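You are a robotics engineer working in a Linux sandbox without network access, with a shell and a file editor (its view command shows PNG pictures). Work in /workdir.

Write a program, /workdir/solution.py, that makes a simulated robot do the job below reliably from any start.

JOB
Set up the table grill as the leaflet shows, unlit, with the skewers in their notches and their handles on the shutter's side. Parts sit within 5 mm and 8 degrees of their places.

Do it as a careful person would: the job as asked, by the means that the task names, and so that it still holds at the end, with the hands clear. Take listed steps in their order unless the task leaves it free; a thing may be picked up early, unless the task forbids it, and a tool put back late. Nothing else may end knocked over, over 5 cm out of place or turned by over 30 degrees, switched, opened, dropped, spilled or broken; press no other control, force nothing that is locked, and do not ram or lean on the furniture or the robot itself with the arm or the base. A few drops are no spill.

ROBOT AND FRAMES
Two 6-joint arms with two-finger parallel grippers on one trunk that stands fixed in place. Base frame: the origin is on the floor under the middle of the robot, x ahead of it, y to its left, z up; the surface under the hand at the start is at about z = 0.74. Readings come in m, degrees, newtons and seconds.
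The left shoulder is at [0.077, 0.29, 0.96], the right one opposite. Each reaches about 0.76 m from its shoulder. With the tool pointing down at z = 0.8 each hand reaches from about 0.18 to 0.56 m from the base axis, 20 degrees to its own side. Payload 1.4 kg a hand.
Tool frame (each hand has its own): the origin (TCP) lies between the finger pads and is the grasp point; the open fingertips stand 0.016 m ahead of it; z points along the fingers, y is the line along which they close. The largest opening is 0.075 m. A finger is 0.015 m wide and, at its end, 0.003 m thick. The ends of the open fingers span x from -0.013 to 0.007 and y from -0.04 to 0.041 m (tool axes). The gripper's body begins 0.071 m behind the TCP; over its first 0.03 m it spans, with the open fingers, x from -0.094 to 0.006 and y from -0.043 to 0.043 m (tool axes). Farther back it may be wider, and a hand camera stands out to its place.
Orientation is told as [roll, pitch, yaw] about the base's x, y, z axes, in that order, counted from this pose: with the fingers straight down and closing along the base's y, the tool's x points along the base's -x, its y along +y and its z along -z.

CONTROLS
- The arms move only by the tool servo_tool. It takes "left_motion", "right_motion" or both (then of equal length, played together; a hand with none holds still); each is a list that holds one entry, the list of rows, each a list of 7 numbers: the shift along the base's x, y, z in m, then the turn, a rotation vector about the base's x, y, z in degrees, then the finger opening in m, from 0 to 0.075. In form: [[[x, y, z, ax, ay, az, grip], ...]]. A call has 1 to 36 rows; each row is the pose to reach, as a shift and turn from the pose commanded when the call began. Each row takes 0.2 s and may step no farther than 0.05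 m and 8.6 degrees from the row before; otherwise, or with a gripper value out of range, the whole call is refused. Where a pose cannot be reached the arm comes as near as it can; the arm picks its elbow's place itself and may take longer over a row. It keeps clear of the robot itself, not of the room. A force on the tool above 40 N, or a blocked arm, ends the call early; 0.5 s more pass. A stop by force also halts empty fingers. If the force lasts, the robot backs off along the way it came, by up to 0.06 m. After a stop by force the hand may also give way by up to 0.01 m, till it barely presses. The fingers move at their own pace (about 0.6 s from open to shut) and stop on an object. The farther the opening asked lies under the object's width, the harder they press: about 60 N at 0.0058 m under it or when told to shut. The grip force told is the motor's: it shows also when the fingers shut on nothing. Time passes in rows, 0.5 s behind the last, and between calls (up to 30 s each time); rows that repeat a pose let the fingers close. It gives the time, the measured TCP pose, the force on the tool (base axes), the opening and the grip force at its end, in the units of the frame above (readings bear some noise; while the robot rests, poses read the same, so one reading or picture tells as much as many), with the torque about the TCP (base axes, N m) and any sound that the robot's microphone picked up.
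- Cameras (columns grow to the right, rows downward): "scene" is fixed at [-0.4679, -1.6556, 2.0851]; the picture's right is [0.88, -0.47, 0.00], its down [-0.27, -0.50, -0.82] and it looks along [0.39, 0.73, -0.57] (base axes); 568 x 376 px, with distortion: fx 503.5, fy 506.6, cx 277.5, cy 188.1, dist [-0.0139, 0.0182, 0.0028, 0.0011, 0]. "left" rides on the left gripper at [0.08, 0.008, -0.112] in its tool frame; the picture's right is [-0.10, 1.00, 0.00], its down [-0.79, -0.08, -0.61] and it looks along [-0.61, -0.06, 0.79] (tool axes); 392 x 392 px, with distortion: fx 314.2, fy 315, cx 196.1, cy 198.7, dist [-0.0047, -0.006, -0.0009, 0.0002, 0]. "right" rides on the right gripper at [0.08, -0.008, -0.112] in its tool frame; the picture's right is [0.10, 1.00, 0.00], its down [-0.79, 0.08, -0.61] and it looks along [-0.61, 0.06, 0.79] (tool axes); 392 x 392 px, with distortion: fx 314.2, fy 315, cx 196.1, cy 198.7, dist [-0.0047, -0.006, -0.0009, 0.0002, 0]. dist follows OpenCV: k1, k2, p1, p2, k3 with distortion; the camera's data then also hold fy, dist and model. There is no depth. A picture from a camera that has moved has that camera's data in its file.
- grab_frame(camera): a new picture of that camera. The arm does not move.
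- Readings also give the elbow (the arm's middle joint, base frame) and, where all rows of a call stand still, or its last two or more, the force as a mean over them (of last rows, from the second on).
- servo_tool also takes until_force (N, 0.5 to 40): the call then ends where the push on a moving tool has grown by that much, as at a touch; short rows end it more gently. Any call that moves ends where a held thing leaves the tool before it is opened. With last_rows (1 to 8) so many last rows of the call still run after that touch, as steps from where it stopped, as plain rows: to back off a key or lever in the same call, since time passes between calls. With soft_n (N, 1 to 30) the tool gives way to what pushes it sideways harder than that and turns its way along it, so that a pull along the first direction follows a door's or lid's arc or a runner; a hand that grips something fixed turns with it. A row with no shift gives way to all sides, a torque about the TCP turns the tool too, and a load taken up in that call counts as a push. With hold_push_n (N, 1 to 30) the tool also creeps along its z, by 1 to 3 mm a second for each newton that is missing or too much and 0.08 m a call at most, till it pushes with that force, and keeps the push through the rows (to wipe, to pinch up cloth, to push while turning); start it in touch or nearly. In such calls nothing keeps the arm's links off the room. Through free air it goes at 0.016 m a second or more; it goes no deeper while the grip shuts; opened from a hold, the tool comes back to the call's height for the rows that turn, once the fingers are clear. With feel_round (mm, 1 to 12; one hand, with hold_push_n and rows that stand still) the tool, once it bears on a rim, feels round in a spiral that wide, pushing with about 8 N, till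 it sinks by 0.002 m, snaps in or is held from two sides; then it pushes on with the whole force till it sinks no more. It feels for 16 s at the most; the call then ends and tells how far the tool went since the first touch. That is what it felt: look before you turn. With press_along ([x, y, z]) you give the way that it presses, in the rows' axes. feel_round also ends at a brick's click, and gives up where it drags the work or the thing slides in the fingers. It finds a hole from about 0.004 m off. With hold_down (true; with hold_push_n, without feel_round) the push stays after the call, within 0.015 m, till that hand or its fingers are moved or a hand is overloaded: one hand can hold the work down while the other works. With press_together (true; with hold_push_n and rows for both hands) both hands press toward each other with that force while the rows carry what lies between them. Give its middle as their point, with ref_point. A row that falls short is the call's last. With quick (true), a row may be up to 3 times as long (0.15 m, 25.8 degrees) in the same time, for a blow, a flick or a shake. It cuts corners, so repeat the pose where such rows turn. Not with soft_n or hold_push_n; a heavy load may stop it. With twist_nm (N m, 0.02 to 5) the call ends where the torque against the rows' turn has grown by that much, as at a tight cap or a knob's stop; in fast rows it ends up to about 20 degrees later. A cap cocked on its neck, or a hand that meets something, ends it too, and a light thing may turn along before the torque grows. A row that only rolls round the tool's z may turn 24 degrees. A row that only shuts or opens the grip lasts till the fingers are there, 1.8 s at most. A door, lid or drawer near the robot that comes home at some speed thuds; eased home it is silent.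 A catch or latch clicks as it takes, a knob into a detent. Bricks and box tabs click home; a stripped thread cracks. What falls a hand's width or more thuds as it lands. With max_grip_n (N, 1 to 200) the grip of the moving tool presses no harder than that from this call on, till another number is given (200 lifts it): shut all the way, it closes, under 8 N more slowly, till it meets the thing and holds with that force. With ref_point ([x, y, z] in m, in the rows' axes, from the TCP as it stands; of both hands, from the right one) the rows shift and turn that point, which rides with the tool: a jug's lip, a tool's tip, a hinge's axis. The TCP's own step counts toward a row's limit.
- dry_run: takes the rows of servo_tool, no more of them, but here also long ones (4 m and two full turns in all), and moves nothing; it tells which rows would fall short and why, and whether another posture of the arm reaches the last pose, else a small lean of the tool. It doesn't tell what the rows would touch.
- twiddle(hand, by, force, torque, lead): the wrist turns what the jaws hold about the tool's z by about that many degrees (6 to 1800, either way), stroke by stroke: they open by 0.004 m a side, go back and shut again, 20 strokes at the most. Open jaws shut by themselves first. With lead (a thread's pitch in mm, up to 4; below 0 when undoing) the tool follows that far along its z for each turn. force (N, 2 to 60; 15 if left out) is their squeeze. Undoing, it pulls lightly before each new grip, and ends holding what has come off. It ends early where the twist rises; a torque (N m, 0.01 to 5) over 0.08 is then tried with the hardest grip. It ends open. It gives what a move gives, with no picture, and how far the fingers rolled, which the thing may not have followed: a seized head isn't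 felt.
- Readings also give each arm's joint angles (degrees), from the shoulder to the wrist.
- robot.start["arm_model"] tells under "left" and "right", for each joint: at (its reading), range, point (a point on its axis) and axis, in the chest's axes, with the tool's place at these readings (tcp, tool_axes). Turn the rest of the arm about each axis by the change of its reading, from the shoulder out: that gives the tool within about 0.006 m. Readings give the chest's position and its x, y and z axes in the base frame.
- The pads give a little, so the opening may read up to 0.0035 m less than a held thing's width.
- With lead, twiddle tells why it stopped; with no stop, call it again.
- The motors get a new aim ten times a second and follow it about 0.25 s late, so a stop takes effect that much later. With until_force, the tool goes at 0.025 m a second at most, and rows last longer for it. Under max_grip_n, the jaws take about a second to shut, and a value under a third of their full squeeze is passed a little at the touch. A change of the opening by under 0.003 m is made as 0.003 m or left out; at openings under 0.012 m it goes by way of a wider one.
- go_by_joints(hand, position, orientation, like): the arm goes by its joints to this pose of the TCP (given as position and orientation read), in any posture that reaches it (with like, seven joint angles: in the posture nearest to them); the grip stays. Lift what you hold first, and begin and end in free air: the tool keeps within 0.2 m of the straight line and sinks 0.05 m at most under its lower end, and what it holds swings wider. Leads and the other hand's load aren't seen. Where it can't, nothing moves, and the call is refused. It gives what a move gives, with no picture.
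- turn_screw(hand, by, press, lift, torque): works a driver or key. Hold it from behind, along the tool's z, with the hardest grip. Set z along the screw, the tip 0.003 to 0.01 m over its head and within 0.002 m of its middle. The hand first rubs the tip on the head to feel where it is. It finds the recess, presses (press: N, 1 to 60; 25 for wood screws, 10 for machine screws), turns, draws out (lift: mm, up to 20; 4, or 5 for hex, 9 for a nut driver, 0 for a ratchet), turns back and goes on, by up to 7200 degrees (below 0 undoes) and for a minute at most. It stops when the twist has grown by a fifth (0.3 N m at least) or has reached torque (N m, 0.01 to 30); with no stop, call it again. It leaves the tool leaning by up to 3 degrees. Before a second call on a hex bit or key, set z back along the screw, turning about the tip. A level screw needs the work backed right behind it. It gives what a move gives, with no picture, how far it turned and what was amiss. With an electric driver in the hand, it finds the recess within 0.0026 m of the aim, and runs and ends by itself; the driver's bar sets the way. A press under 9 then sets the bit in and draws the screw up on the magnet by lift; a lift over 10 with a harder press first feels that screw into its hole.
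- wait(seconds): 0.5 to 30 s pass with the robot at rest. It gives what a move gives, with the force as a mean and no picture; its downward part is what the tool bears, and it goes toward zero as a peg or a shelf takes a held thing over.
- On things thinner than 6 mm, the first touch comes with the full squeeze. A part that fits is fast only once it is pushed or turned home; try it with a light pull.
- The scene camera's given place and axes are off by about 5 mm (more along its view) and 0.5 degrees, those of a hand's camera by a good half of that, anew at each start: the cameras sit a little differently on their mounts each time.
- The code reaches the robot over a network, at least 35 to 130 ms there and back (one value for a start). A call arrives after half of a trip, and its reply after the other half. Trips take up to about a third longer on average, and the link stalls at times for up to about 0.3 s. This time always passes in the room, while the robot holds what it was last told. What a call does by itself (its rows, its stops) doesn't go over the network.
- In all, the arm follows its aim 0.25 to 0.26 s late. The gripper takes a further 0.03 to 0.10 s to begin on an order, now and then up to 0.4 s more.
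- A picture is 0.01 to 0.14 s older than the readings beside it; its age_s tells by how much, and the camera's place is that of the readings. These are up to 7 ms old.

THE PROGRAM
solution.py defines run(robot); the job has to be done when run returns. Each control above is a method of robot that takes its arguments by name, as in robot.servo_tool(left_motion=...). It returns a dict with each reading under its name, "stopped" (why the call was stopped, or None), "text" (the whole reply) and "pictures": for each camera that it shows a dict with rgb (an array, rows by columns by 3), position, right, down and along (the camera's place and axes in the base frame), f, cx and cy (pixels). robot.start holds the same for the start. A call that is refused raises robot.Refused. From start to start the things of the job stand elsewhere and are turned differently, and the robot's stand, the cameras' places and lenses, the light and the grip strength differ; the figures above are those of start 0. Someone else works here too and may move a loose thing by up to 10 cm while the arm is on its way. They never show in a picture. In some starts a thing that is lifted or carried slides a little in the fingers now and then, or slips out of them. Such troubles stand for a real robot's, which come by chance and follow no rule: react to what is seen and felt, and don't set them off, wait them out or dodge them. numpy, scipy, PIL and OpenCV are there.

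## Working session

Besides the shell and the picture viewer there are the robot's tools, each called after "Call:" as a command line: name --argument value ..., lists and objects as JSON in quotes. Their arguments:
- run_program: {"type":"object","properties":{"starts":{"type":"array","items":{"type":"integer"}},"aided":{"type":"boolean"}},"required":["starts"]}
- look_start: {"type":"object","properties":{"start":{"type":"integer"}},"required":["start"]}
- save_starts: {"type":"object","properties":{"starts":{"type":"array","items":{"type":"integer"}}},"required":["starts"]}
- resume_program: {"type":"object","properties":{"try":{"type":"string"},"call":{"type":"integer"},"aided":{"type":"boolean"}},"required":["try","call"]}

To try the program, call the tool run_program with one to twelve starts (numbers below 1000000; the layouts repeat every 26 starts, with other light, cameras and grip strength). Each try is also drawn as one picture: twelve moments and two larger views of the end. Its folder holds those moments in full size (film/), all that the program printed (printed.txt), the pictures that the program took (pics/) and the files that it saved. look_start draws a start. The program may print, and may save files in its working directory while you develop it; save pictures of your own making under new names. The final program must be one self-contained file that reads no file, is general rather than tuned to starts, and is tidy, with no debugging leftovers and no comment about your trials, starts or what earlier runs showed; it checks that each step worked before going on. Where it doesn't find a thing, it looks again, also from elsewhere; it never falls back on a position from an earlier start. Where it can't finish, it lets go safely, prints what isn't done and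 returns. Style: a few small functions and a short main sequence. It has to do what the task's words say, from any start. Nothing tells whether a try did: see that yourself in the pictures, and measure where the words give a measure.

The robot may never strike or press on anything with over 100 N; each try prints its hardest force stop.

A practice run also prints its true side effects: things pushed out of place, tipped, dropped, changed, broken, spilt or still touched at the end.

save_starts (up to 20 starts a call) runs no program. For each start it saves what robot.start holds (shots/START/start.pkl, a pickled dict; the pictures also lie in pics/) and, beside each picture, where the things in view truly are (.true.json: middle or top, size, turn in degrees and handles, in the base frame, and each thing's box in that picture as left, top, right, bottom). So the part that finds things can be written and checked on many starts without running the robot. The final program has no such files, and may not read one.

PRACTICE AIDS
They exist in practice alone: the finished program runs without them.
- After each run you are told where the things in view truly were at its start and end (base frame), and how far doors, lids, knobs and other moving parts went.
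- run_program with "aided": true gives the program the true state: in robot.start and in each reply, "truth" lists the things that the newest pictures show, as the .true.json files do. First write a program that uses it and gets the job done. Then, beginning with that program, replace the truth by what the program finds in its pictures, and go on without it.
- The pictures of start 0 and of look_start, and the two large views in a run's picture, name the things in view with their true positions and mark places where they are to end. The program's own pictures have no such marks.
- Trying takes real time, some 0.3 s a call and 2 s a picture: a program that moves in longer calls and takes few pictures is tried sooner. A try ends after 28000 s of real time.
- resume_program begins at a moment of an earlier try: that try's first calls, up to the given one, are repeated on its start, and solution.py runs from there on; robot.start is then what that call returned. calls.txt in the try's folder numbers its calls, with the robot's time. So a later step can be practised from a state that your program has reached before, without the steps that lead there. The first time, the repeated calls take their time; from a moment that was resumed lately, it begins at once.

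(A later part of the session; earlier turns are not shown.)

```bash
cd /workdir; cat src/a_geo.py
```

```text
"""Sets up the table grill as its leaflet shows.

The hand cameras find every part by fitting its shape to their pictures. The same fits calibrate the arms, so that
grips and placings, which are planned clear of everything around, land within about a millimetre.
Lengths are in metres and angles in radians, except in the tables of measures (millimetres and degrees).
"""
import itertools
from collections import Counter
from functools import cached_property, lru_cache

import cv2
import numpy as np
from numpy.linalg import inv, norm
from scipy.linalg import block_diag
from scipy.ndimage import maximum_filter
from scipy.sparse.csgraph import dijkstra
from scipy.spatial.transform import Rotation
from scipy.special import expit

MM, DEG = 1e-3, np.pi / 180
TABLE = 0.74
OPEN = 0.075
X, Y, Z = 0, 1, 2
RNG = np.random.default_rng(0)


class Trouble(Exception):
    """A step did not work out."""


# ---------------------------------------------------------------- poses (4 x 4, any number of them at once)

def shift(x=0.0, y=0.0, z=0.0):
    place = np.stack(np.broadcast_arrays(x, y, z), -1)
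    pose = np.tile(np.eye(4), place.shape[:-1] + (1, 1))
    pose[..., :3, 3] = place
    return pose


def turn(axis, angle):
    pose = np.tile(np.eye(4), np.shape(angle) + (1, 1))
    i, j = (axis + 1) % 3, (axis + 2) % 3
    pose[..., i, i] = pose[..., j, j] = np.cos(angle)
    pose[..., j, i], pose[..., i, j] = np.sin(angle), -np.sin(angle)
    return pose


def twist(move):
    """The pose made of a shift and a rotation vector."""
    pose = shift(move[..., 0], move[..., 1], move[..., 2])
    pose[..., :3, :3] = Rotation.from_rotvec(move[..., 3:].reshape(-1, 3)).as_matrix().reshape(pose[..., :3, :3].shape)
    return pose


def untwist(pose):
    turns = Rotation.from_matrix(pose[..., :3, :3].reshape(-1, 3, 3)).as_rotvec()
    return np.concatenate([pose[..., :3, 3], turns.reshape(pose[..., :3, 3].shape)], -1)


def apply(pose, points):
    return points @ np.swapaxes(pose[..., :3, :3], -1, -2) + pose[..., None, :3, 3]


def unit(vectors):
    return vectors / (norm(vectors, axis=-1, keepdims=True) + 1e-12)


def six(millimetres, degrees):
    """Three lengths and three angles; one number stands for all three."""
    return np.r_[np.broadcast_to(millimetres, 3) * MM, np.broadcast_to(degrees, 3) * DEG]


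def combinations(*choices):
    """One flat array for each list of choices, together holding every combination."""
    return [grid.ravel() for grid in np.meshgrid(*choices, indexing='ij')]


def between(start, end, step=0.01, angle=3 * DEG):
    """The poses of a straight move, without its start."""
    move = untwist(inv(start) @ end)
    count = int(max(norm(move[:3]) / step, norm(move[3:]) / angle)) + 1
    return start @ twist(np.arange(1, count + 1)[:, None] / count * move)


# ---------------------------------------------------------------- shapes

def box_distance(points, boxes):
    """Signed distance of points (..., 3) from each of the boxes (n, 3, 2)."""
    x, y, z = (np.maximum(boxes[:, i, 0] - points[..., i, None], points[..., i, None] - boxes[:, i, 1]) for i in range(3))
    return np.sqrt(x.clip(0) ** 2 + y.clip(0) ** 2 + z.clip(0) ** 2) + np.minimum(np.maximum(np.maximum(x, y), z), 0)


def box_edges(boxes, step):
    """Points on the outer and inner edges of a union of boxes, the edges' directions, and the ways out of the solid."""
    edges = [np.zeros((3, 0, 3))]
    for box, axis, a, b in itertools.product(boxes, range(3), (0, 1), (0, 1)):
        way, u, v = np.roll(np.eye(3), -axis, 0)
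        count = int(np.ptp(box[axis]) / step + 0.5)
        along = box[axis, 0] + np.ptp(box[axis]) * (np.arange(count) + 0.5) / max(count, 1)
        line = along[:, None] * way + u * box[:, a] + v * box[:, b]
        sides = np.array([u + v, u - v, v - u, -u - v])
        filled = (box_distance(line[:, None] + 0.2 * MM * sides, boxes) < 0).any(-1)
        edges.append(np.stack([line, 0 * line + way, filled @ -sides])[:, filled.sum(1) % 2 == 1])
    return np.concatenate(edges, 1)


def mirrored(boxes, axis):
    """The boxes (x from, x to, y from, y to, z from, z to) and their mirror images."""
    images = np.array(boxes, float).reshape(-1, 3, 2)
    images[:, axis] = -images[:, axis, ::-1]
    return list(boxes) + images.reshape(-1, 6).tolist()


def lump(middle, half, profile, squareness, axis=X):
    """The corners of a rounded body: rings round an axis, scaled as the profile says."""
    angle = np.arange(16) * np.pi / 8
    ring = np.stack([np.cos(angle), np.sin(angle)], 1)
    ring /= norm(ring, squareness, axis=1, keepdims=True)
    points = [(side * along, *(scale * point)) for along, scale in profile for side in (-1, 1) for point in ring]
    return np.roll(points, axis, 1) * half + middle


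class Shape:
    """A union of boxes and rounded lumps, given in millimetres."""

    def __init__(self, boxes=(), lumps=(), step=3):
        self.boxes = np.reshape(boxes, (-1, 3, 2)) * MM
        self.lumps = [np.array(points) * MM for points in lumps]
        self.step = step * MM
        around = np.reshape([np.stack([p.min(0), p.max(0)], 1) for p in self.lumps], (-1, 3, 2))
        self.solids = np.concatenate([self.boxes, around])
        self.cores = np.concatenate([self.boxes, around + np.ptp(around, axis=2)[..., None] * [0.12, -0.12]])
        self.bounds = np.stack([self.solids[..., 0].min(0), self.solids[..., 1].max(0)], 1)
        self.middle, self.size = self.bounds.mean(1), np.ptp(self.bounds, axis=1)
        self.foot = np.array(list(itertools.product(*self.bounds[:2], [0])))

    @cached_property
    def edges(self):
        return box_edges(self.boxes, self.step)

    @cached_property
    def skin(self):
        """Points that stand for the shape in checks for clearance."""
        return np.vstack([box_edges(self.boxes, 5 * MM)[0][::2], *(points[::2] for points in self.lumps)])

    def outline(self, eye):
        """Points on the edges and the lumps' contours as seen from eye, their directions, and how far they may swell."""
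        parts = [self.edges * np.reshape((1, 1, 0.35 * MM), (3, 1, 1))]
        for corners in self.lumps:
            middle = corners.mean(0)
            rays = (corners - eye) @ np.linalg.svd([middle - eye])[2].T
            flat = (rays[:, 1:] / np.abs(rays[:, :1]) * norm(middle - eye)).astype(np.float32)
            ring = cv2.convexHull(flat, returnPoints=False)[:, 0]
            ring = np.r_[ring, ring[0]]
            length = np.r_[0, np.cumsum(norm(np.diff(flat[ring], axis=0), axis=1))]
            along = np.arange(self.step / 2, length[-1], self.step)
            points = np.stack([np.interp(along, length, c) for c in corners[ring].T], 1)
            ways = unit(np.diff(corners[ring], axis=0)[np.searchsorted(length, along) - 1])
            outs = unit(np.cross(ways, points - eye))
            parts.append([points, ways, outs * np.sign(np.sum(outs * (points - middle))) * 0.8 * MM])
        return np.concatenate(parts, 1)


def hidden(points, eye, boxes):
    """Whether a box lies between the eye and each point."""
    way = (eye - points)[..., None, :] + 1e-9
    a, b = (boxes[..., 0] + 1e-4 - points[..., None, :]) / way, (boxes[..., 1] - 1e-4 - points[..., None, :]) / way
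    enter, leave = np.minimum(a, b).max(-1), np.maximum(a, b).min(-1)
    return ((leave > np.maximum(enter, 0.01)) & (enter < 1)).any(-1)


def skewer_shape(pieces):
    return Shape([(-70, 66, -1.6, 1.6, 8.9, 12.1), (-100, -70, -4.5, 4.5, 8.5, 12.5)], pieces, 2.5)


# Each shape stands on z = 0 with its length along x. The grill's shutter side is -y; a skewer's handle is at -x.
SHAPES = {
    'grill': Shape(
        [(-130, 130, -50, 50, 6, 20.5), (-31.9, 31.9, -76.9, -66, 12, 16.6)]
        + mirrored([(-130, 130, 50, 66, 6, 100), (-114, 114, 40, 50, 20.5, 46)], Y)
        + mirrored([(114, 130, -50, 50, 20.5, 86.6), (114, 130, -37.8, 37.8, 86.6, 100), (102, 114, -40, 40, 20.5, 46),
                    (114, 130, 48.2, 50, 86.6, 100), (114, 130, -50, -48.2, 86.6, 100), (84, 96, -66.8, -66, 8, 84),
                    (29.3, 31.9, -76.9, -66, 16.6, 45), (21.1, 29.3, -76.9, -74.4, 16.6, 45)], X), step=4),
    'shutter': Shape([(-28, 28, -3, 3, 0, 45)], step=2),
    'holder': Shape([(-36, 36, -16, 16, 0, 4)] + mirrored([(-36, 36, 4.2, 16, 4, 16)], Y)
                    + mirrored([(29.5, 36, -4.2, 4.2, 4, 16)], X)),
    'pan': Shape([(-100, 100, -38, 38, 0, 2.5), (-18, 18, -2.7, 2.7, 2.5, 24)]
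                 + mirrored([(-100, 100, 36, 38, 2.5, 10)], Y) + mirrored([(98, 100, -36, 36, 2.5, 10)], X)),
    'grate': Shape([(-55, 55, -9.2, 9.2, 0, 5.3), (-15.5, 15.5, -3.6, 3.6, 5.3, 24)]
                   + mirrored([(-55, 55, 40, 48.5, 0, 5.3)], Y)
                   + mirrored([(45.2, 55, -40, 40, 0, 5.3)]
                              + [(x - 4.15, x + 4.15, -40, 40, 0, 5.3) for x in (7.05, 21.15, 35.25)], X)),
    'charcoal': Shape(lumps=[lump((0, 0, 11.5), (42.5, 12.5, 11.5), [(1, .5), (.92, .72), (.7, .94), (.3, 1)], 3)]),
    'rail': Shape([(-130, 130, -4.5, 4.5, 0, 17.5)]
                  + mirrored([(x + 2.6, end - 2.6, -4.5, 4.5, 17.5, 20.5) for x, end in ((0, 44), (44, 88), (88, 132.6))]
                             + [(x + 6, end - 6, -4.5, 4.5, 20.5, 24) for x, end in ((0, 44), (44, 88), (88, 133))], X)),
    'chicken': skewer_shape([lump((x, 0, z), half, [(1, .55), (.75, .88), (.3, 1)], 2.8) for x, z, *half in (
        (-22.5, 9.8, 13.3, 14.4, 11.9), (0.3, 10.8, 12.5, 14.5, 11.9), (25.8, 9.6, 11.2, 13.3, 11.4))]),
    'leek': skewer_shape([lump((x, 0, 10.5), (10.7, 14.4, 10.7), [(1, .93), (.94, 1)], 2, Y) for x in (-23, 0.7, 24.4)]),
    'platter': Shape([(-95, 95, -130, 130, 0, 4)] + mirrored([(-87, 87, 126, 130, 4, 8)], Y)
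                     + mirrored([(91, 95, -122, 122, 4, 8)], X), step=6),
    'leaflet': Shape([(-215, 215, 0, 60, -30, 335)], step=6),
    # Where the hands never go, seen from the grill: its work place ends there.
    'beyond': Shape([(-1400, -480, -900, 900, -100, 900), (410, 900, -280, 400, 0, 35), (450, 900, 150, 400, 0, 350)]),
    # Where things may be that have not been found yet, seen from the grill and from the robot.
    'unsurveyed': Shape([(-900, 900, -300, 400, 0, 60), (-330, 270, 170, 400, 0, 120), (-330, 270, 230, 400, 0, 300)]),
    'unknown': Shape([(150, 900, -900, 900, 700, 850), (520, 900, -900, 900, 700, 1050)]),
    'hand': Shape([(-95, 115, -60, 60, -280, 20)]),
    'trunk': Shape([(-100, 175, -430, 430, 783, 873)]),
    'shoulders': Shape([(-110, -30, -40, 40, 866, 1700)] + mirrored([(10, 115, 250, 350, 866, 1000)], Y)),
}


def clearance(points, radii, obstacles):
    """How far each set of balls (m, n, 3) stays from the table and the obstacles (shape, pose); exact up to 3 cm."""
    radii = np.broadcast_to(radii, points.shape[:-1])
    gap = np.minimum((points[..., Z] - TABLE - radii).min(1), 0.03)
    middles = points.mean(1)
    sizes = (norm(points[:1] - middles[:1, None], axis=2) + radii[:1]).max(initial=0)
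    for shape, pose in obstacles:
        back = inv(pose)
        sets = np.flatnonzero(box_distance(apply(back, middles), shape.bounds[None])[:, 0] - sizes < gap.clip(0))
        local = apply(back, points[sets])
        out = np.abs(local - shape.middle) - shape.size / 2
        out = np.maximum(np.maximum(out[..., X], out[..., Y]), out[..., Z]) - radii[sets]
        rows, balls = np.nonzero(out < gap[sets, None].clip(0))
        np.minimum.at(gap, sets[rows], box_distance(local[rows, balls], shape.solids).min(-1) - radii[rows, balls])
    return gap


# ---------------------------------------------------------------- the arm and its gripper

DOWN = turn(Y, np.pi)  # the tool pointing straight down, its camera on the robot's side
LINKS = [((0, 0, 0), Z), ((0.02, 0, 0), Y), ((0, 0, 0.264), Y), ((-0.06, 0, 0.245), Y), ((0, 0, 0.0739), X),
         ((0, 0, 0), Z)]
FLANGE = shift(0.0441, 0, 0.1663)
LIMITS = np.array([(-135, -70, 37, -86, -75, -116), (135, 116, 165, 86, 75, 116)]) * DEG
TIP = 16 * MM
# Cross-sections of a finger: z, x from, x to, and y from, y to as counted from the pad.
FINGER = np.array([(16, -5, 6, 0, 2.5), (-11, -29, 6, 0.5, 7.5), (-32, -49, 6, 1, 16), (-45, -70, 6, 1.3, 21),
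                   (-53, -94, 6, 1.5, 24), (-70, -94, 6, 1.5, 24)]) * MM


def chain(joints):
    """The frames of the six joints and of the tool, seen from the arm's foot."""
    frames = [np.eye(4)]
    for i, (offset, axis) in enumerate(LINKS):
        frames.append(frames[-1] @ shift(*offset) @ turn(axis, joints[..., i]))
    return frames[1:] + [frames[-1] @ FLANGE]


def solve_joints(tool, least_bend=0.0):
    """The joint angles for tool poses seen from the arm's foot; the elbow keeps the least bend if the arm is too short."""
    upper, fore, bend, link = 0.264, np.hypot(0.06, 0.245), np.arctan2(0.06, 0.245), 0.0739
    wrist = (tool @ inv(FLANGE))[..., :3, 3]
    heading = np.arctan2(wrist[..., Y], wrist[..., X])
    hand = turn(Z, -heading) @ tool
    pitch = np.arctan2(hand[..., X, Z], hand[..., Z, Z]) % (2 * np.pi)
    out = np.hypot(wrist[..., X], wrist[..., Y]) - 0.02 - link * np.sin(pitch)
    up = wrist[..., Z] - link * np.cos(pitch)
    cosine = np.clip((out ** 2 + up ** 2 - upper ** 2 - fore ** 2) / (2 * upper * fore), -1, np.cos(least_bend))
    elbow = np.arccos(cosine)
    shoulder = np.arctan2(out, up) - np.arctan2(fore * np.sin(elbow), upper + fore * cosine)
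    return np.stack([heading, shoulder, elbow + bend, pitch - shoulder - elbow - bend,
                     -np.arcsin(hand[..., Y, Z].clip(-1, 1)), np.arctan2(hand[..., Y, X], hand[..., Y, Y])], -1)


def finger_pieces(width):
    """The corners of the convex pieces of both fingers, those at the tips first."""
    return [np.array([(x, side * (width / 2 + y), z) for z, *spans in FINGER[i:i + 2]
                      for x in spans[:2] for y in spans[2:]]) for i in range(len(FINGER) - 1) for side in (-1, 1)]


@lru_cache(maxsize=None)
def hand_balls():
    """Points that cover the shut gripper and its camera in the tool's frame, how they move as it opens, and radii."""
    balls = []
    for z, side in itertools.product(np.r_[16:-30:-4, -34:-72:-9] * MM, (-1, 1)):
        x0, x1, y0, y1 = (np.interp(-z, -FINGER[:, 0], column) for column in FINGER[:, 1:].T)
        balls += [(x, side * y1, z, side / 2, 0) for x in np.linspace(x0, x1, int((x1 - x0) / 0.018) + 2)]
        balls += [(x, side * y0, z, side / 2, 0) for x in (x0, x1)]
    balls += [(x, y, -0.079, 0, 0.009) for x in np.linspace(-0.086, -0.002, 7) for y in (-0.036, 0, 0.036)]
    balls += [(-0.044, 0, -0.11, 0, 0.035), (-0.044, 0, -0.166, 0, 0.05), (0.087, 0, -0.122, 0, 0.021)]
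    balls = np.array(balls + [(x, 0, -0.118, 0, 0.008) for x in (0, 0.02, 0.04, 0.06)])
    return balls[:, :3], balls[:, 3:4] * (0, 1, 0), balls[:, 4]
```

```bash
cd /workdir; cat src/c_arm.py src/d_plan.py
```

```text
# ---------------------------------------------------------------- what is known, and how well

class Belief:
    """One Kalman filter over all small unknowns: the errors of the arms and cameras and of the things' places."""

    def __init__(self):
        self.values, self.spread = np.zeros(0), np.zeros((0, 0))

    def add(self, doubt):
        slots = slice(len(self.values), len(self.values) + len(doubt))
        self.values, self.spread = np.r_[self.values, 0 * doubt], block_diag(self.spread, np.diag(doubt ** 2))
        return slots

    def fade(self, slots, doubt, keep=0.0):
        """Forgets some unknowns, wholly or in part."""
        self.values[slots] *= keep
        self.spread[slots] *= keep
        self.spread[:, slots] *= keep
        self.spread[slots, slots] += (1 - keep ** 2) * np.diag(doubt ** 2)

    def widen(self, slots, doubt):
        """Allows that some unknowns have changed."""
        self.spread[slots, slots] += np.diag(doubt ** 2)

    def expect(self, predict, noise):
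        """A predicted pose, how its twist depends on the unknowns, and its covariance."""
        pose = predict(self.values)
        slopes = untwist(inv(pose) @ predict(self.values + 1e-6 * np.eye(len(self.values)))).T / 1e-6
        return pose, slopes, slopes @ self.spread @ slopes.T + np.diag(noise ** 2)

    def learn(self, predict, noise, seen, left):
        """Takes in that a picture moved the predicted pose to seen and cut its covariance down to left."""
        before = self.values
        _, slopes, spread = self.expect(predict, noise)
        gain = self.spread @ slopes.T @ inv(spread)
        for _ in range(3):
            surprise = untwist(inv(predict(self.values)) @ seen) + slopes @ (self.values - before)
            self.values = before + gain @ surprise
        self.spread = self.spread - gain @ (spread - left) @ gain.T
        self.spread = (self.spread + self.spread.T) / 2


BELIEF = Belief()


class Frame:
    """A pose known roughly: a base pose, on a carrier if there is one, times a small unknown twist."""

    def __init__(self, base, doubt, carrier=None):
        self.slots, self.base, self.carrier = BELIEF.add(doubt), base, carrier

    def put(self, base, doubt, carrier=None):
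        self.base, self.carrier = base, carrier
        BELIEF.fade(self.slots, doubt)

    def loosen(self, doubt):
        """Keeps the pose but allows that it has changed."""
        self.put(self.base @ twist(BELIEF.values[self.slots]), doubt, self.carrier)

    def pose_for(self, values):
        own = self.base @ twist(values[..., self.slots])
        return own if self.carrier is None else self.carrier.pose_for(values) @ own

    @property
    def pose(self):
        return self.pose_for(BELIEF.values)


class Thing(Frame):
    def __init__(self, kind, base, doubt, carrier=None):
        super().__init__(base, doubt, carrier)
        self.kind, self.shape, self.corrections = kind, SHAPES[kind], 0

    @property
    def middle(self):
        return apply(self.pose, self.shape.middle[None])[0]


# ---------------------------------------------------------------- driving an arm

DRIFT = six(0.8, 0.2)  # the part of the tool's error that changes from place to place
LEAST_BEND = 20 * DEG  # a straighter elbow makes the force reading run wild


class Arm:
    """One arm with its camera. Joint angles are those read; poses are the true ones as far as known."""

    def __init__(self, robot, side):
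        self.robot, self.side, self.sign = robot, side, 1 if side == 'left' else -1
        self.foot = Frame(shift(0.06, 0.3 * self.sign, 0.96), six(5, 0.7))
        self.offsets, self.sag = BELIEF.add(np.array([1, 1.5, 1.5, 3, 3, 3]) * DEG), BELIEF.add(np.ones(3) * DEG)
        self.drift = BELIEF.add(DRIFT)
        self.joints, self.aim, self.grip, self.held = np.zeros(6), None, OPEN, None
        self.note(robot.start)
        self.lens = robot.start['pictures'][side]
        self.camera = Frame(inv(self.reading) @ camera_pose(self.lens), six(3, 0.4), self)

    def note(self, reply):
        self.reading = shift(*reply[self.side + '_position']) @ DOWN
        tilt = Rotation.from_euler('xyz', reply[self.side + '_orientation'], degrees=True)
        self.reading[:3, :3] = tilt.as_matrix() @ self.reading[:3, :3]
        joints = solve_joints(inv(self.foot.base) @ self.reading)
        BELIEF.fade(self.drift, DRIFT, 0.97 * np.exp(-norm(joints - self.joints) / 1.5))
        self.joints, self.width = joints, reply[self.side + '_gripper_width']
        self.force = np.array(reply[self.side + '_force'])

    def joint_errors(self, values, joints):
        lever = np.sin(np.cumsum(joints[..., 1:4], -1)) * (0.5, 0.5, 0.3)
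        lever = np.cumsum(lever[..., ::-1], -1)[..., ::-1] - (0.7, 0.4, 0)
        return values[..., self.offsets] + (values[..., self.sag] * lever) @ np.eye(6)[1:4]

    def pose_for(self, values, joints=None):
        joints = self.joints if joints is None else joints
        tool = chain(joints + self.joint_errors(values, joints))[-1]
        return self.foot.pose_for(values) @ tool @ twist(values[..., self.drift])

    @property
    def pose(self):
        return self.pose_for(BELIEF.values)

    def joints_for(self, tools):
        tools = inv(self.foot.pose) @ tools @ inv(twist(BELIEF.values[self.drift]))
        true = solve_joints(tools, LEAST_BEND + BELIEF.values[self.offsets][2])
        return true - self.joint_errors(BELIEF.values, true - self.joint_errors(BELIEF.values, true))

    def slack(self, tools):
        """How far the joints stay within their limits at these poses; below zero the arm cannot get there."""
        joints = self.joints_for(tools)
        return np.minimum(joints - LIMITS[0], LIMITS[1] - joints).min(-1)

    def play(self, path, pace=1.0, touch=False):
        """Follows a path of joint angles; pace 1 is the fastest.

        Counting from the reading makes up for the arm's lag. After a touch it counts from the aim, lest force builds up.
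        """
        path, self.aim = np.vstack([self.joints if self.aim is None else self.aim, path]), None
        path = np.vstack([path[:1], *(np.linspace(a, b, int(norm(b - a) / 0.02) + 2)[1:] for a, b in zip(path, path[1:]))])
        poses = self.foot.base @ chain(path)[-1]
        steps = untwist(inv(poses[:-1]) @ poses[1:])
        effort = np.c_[norm(steps[:, :3], axis=1) / 0.04, norm(steps[:, 3:], axis=1) / (7 * DEG), abs(np.diff(path, axis=0)) / (9 * DEG)]
        effort = np.r_[0, np.cumsum(effort.max(1))] / pace
        marks = np.linspace(0, effort[-1], int(effort[-1]) + 2)
        marks = np.r_[marks, marks[-1], marks[-1]]  # the last rows let the arm come to rest
        rows = self.foot.base @ chain(np.stack([np.interp(marks, effort, angles) for angles in path.T], 1))[-1]
        for first in range(0, len(rows) - 1, 36):
            self.send(rows[first], rows[first + 1:first + 37])
        self.aim = path[-1] if touch else None

    def send(self, start, poses, **options):
        turns = Rotation.from_matrix(poses[:, :3, :3] @ start[:3, :3].T).as_rotvec(degrees=True)
        rows = np.c_[poses[:, :3, 3] - start[:3, 3], turns, np.full(len(poses), self.grip)]
        reply = self.robot.servo_tool(**{self.side + '_motion': [rows.tolist()]}, **options)
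        self.note(reply)
        if reply['stopped']:
            raise Trouble(reply['stopped'])

    def move(self, *tools, pace=0.4, touch=False):
        """Straight moves from pose to pose; it tells by how far the tool fell short of the last."""
        self.play(self.joints_for(np.vstack([between(*leg) for leg in zip((self.pose, *tools), tools)])), pace, touch)
        return norm((self.pose - tools[-1])[:3, 3])

    def set_grip(self, width, **options):
        self.grip = float(np.clip(width, 0, OPEN))
        self.send(np.eye(4), np.eye(4)[None], **options)

    def look(self):
        picture = self.robot.grab_frame(camera=self.side)['pictures'][self.side]
        self.joints = solve_joints(inv(self.foot.base) @ camera_pose(picture) @ inv(self.camera.base))
        return Shot(self, picture, unobstructed(picture, inv(self.pose) @ self.camera.pose, self.width))

    def find_fingertips(self, picture):
        """Tells where the camera truly sits from where it sees the fingers."""
        tips = Thing('hand', np.eye(4), six(0.1, 0.05), self)
        tips.shape = Shape(lumps=[piece / MM for piece in finger_pieces(self.width)[:2]], step=1)
        Shot(self, picture, np.ones(picture['rgb'].shape[:2], bool)).locate(tips)


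class Shot(View):
    """A view together with the arm's posture when it was taken."""

    def __init__(self, arm, picture, free):
        super().__init__(picture, free)
        self.arm, self.joints = arm, arm.joints

    def eye_for(self, values):
        camera = self.arm.camera
        return self.arm.pose_for(values, self.joints) @ camera.base @ twist(values[..., camera.slots])

    @property
    def eye(self):
        return self.eye_for(BELIEF.values)

    def sight(self, thing, others=(), pose=None):
        """What the others leave in view of a thing's outline, at its own pose or at another."""
        back = inv(self.eye)
        blockers = [(other.shape, back @ other.pose) for other in others if other is not thing]
        return Sight(self, thing.shape, back @ (thing.pose if pose is None else pose), blockers)

    def locate(self, thing, others=(), least=0.5, leeways=(), start=None):
        """The share of a thing's outline that can be laid on edges; if that is enough, the belief learns from it."""
        def predict(values):
            return inv(self.eye_for(values)) @ thing.pose_for(values)
        noise, sights = six(0.3, 0.1), [self.sight(thing, others)]
        pose, _, spread = BELIEF.expect(predict, noise)
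        if start is None:
            move, left, share, leeway = fit_with_leeway(sights, spread, leeways)
        else:
            (move, left, share), leeway = fine_fit(sights, spread, untwist(inv(thing.pose) @ start)), np.zeros(6)
        if share >= least:
            BELIEF.widen(thing.slots, leeway)
            BELIEF.learn(predict, noise, pose @ twist(move), left)
        return share


# ---------------------------------------------------------------- finding a way

def hand_room(tools, widths, obstacles):
    """The clearance of the gripper at these poses and openings."""
    points, spreading, radii = hand_balls()
    return clearance(apply(tools, points + spreading * np.reshape(widths, (-1, 1, 1))), radii, obstacles)


def arm_room(arm, joints, obstacles):
    """The clearance of the gripper and of what it holds at these joint angles."""
    tools = arm.pose_for(BELIEF.values, joints)
    room = hand_room(tools, max(arm.width, arm.grip), obstacles)
    if arm.held:
        load = tools @ inv(arm.pose) @ arm.held.pose
        room = np.minimum(room, clearance(apply(load, arm.held.shape.skin), 0.0, obstacles))
    return room


def route(arm, goal, obstacles):
    """Joint angles that lead to the goal, well clear of everything but near both ends."""
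    ends = np.array([arm.joints, goal])
    tools, end_room = arm.pose_for(BELIEF.values, ends), arm_room(arm, ends, obstacles)
    exits = arm.joints_for(np.vstack([shift(z=up) @ tools @ shift(z=-back) for up in (0, 0.03, 0.07, 0.12)
                                      for back in (0, 0.03, 0.07)][1:]))
    for caution in (1, 0.7, 0.5, 0.3):
        def free(joints):
            away = norm(arm.pose_for(BELIEF.values, joints)[:, None, :3, 3] - tools[:, :3, 3], axis=-1)
            need = np.minimum((end_room - 0.3 * end_room.clip(0) - MM + 0.25 * caution * away).min(1), 0.025 * caution)
            return arm_room(arm, joints, obstacles) >= need
        nodes = ends[0] + RNG.uniform(-0.4, 1.4, (500, 1)).clip(0, 1) * (ends[1] - ends[0])
        nodes += RNG.uniform(0.03, 0.5, (500, 1)) * (RNG.normal(size=(500, 6)) * (0.6, 0.8, 1, 1, 1, 1) - np.eye(6)[1])
        nodes = np.vstack([exits, nodes]).clip(*LIMITS)
        way = shortest_way(np.vstack([ends, nodes[free(nodes)]]), free)
        if way is not None:
            return way
    raise Trouble('no free way for the %s arm' % arm.side)


def shortest_way(nodes, free):
    """The shortest chain of free straight moves from the first node to the second, if there is one."""
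    costs = norm((nodes[:, None] - nodes) * (1, 1, 0.8, 0.5, 0.5, 0.3), axis=-1) + 0.1
    checked = set()
    for _ in range(300):
        before, way = dijkstra(costs, indices=1, return_predecessors=True)[1], [0]
        while before[way[-1]] >= 0:
            way.append(before[way[-1]])
        if way[-1] != 1:
            return None
        for a, b in set(zip(way, way[1:])) - checked:
            if not free(np.linspace(nodes[a], nodes[b], int(costs[a, b] / 0.025) + 2)[1:-1]).all():
                costs[a, b] = costs[b, a] = 0
                break
            checked.add((a, b))
        else:
            return nodes[way[1:]]


def viewpoints(targets, near, far):
    """Many chance poses of the tool from which its camera looks at one of the targets, past the fingers."""
    targets = targets[RNG.integers(len(targets), size=4000)]
    yaw, tilt, lean = RNG.uniform((-110, -20, -25), (110, 40, 25), (len(targets), 3)).T * DEG
    spot = (0.08, 0, -0.112) + RNG.uniform(near, far, (len(targets), 1)) * (-np.sin(21 * DEG), 0, np.cos(21 * DEG))
    return shift(*targets.T) @ turn(Z, yaw) @ turn(Y, -tilt) @ turn(X, lean) @ DOWN @ shift(*-spot.T)


def in_sight(arm, tools, points, screens):
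    """How large each point's surroundings would show from each pose of the tool; nought if behind a screen."""
    mount = inv(arm.pose) @ arm.camera.pose
    eyes, free = tools @ mount, unobstructed(arm.lens, mount, max(arm.width, arm.grip))
    local = apply(inv(eyes), points)
    seen = lookup(free, project(arm.lens, local)) & (local[..., Z] > 0)
    load = [(arm.held.shape.cores, tools @ inv(arm.pose) @ arm.held.pose)] if arm.held else []
    for boxes, pose in screens + load:
        back, (rows, columns) = np.broadcast_to(inv(pose), tools.shape), np.nonzero(seen)
        seen[rows, columns] = ~hidden(apply(back, points)[rows, columns], (back @ eyes)[rows, :3, 3], boxes)
    return seen * 0.3 * (eyes[:, None, Z, 3] - points[:, Z]) / np.sum(local ** 2, -1)


def precision(arm, tools, thing, screens):
    """How well a shot from each pose of the tool would pin down a thing's pose, from nought to one."""
    points, ways, _ = thing.shape.outline((inv(thing.pose) @ shift(*thing.middle + (0, 0, 1)))[:3, 3])
    some = RNG.permutation(len(points))[:150]
    points, ways = apply(thing.pose, points[some]), ways[some] @ thing.pose[:3, :3].T
    sizes = in_sight(arm, tools, points, screens + [(thing.shape.cores, thing.pose)]).clip(0, 1.4)
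    rays = points - (tools @ inv(arm.pose) @ arm.camera.pose)[:, None, :3, 3]
    normals = np.cross(rays, ways) * (sizes / norm(rays, axis=-1))[..., None]
    slopes = np.concatenate([normals, np.cross(points - thing.middle, normals) / 0.05], -1)
    spread = inv(0.4 * np.swapaxes(slopes, 1, 2) @ slopes + 0.04 * np.eye(6))
    return (1 + np.trace(spread, axis1=1, axis2=2)) ** -0.5 * sizes.any(1)
```

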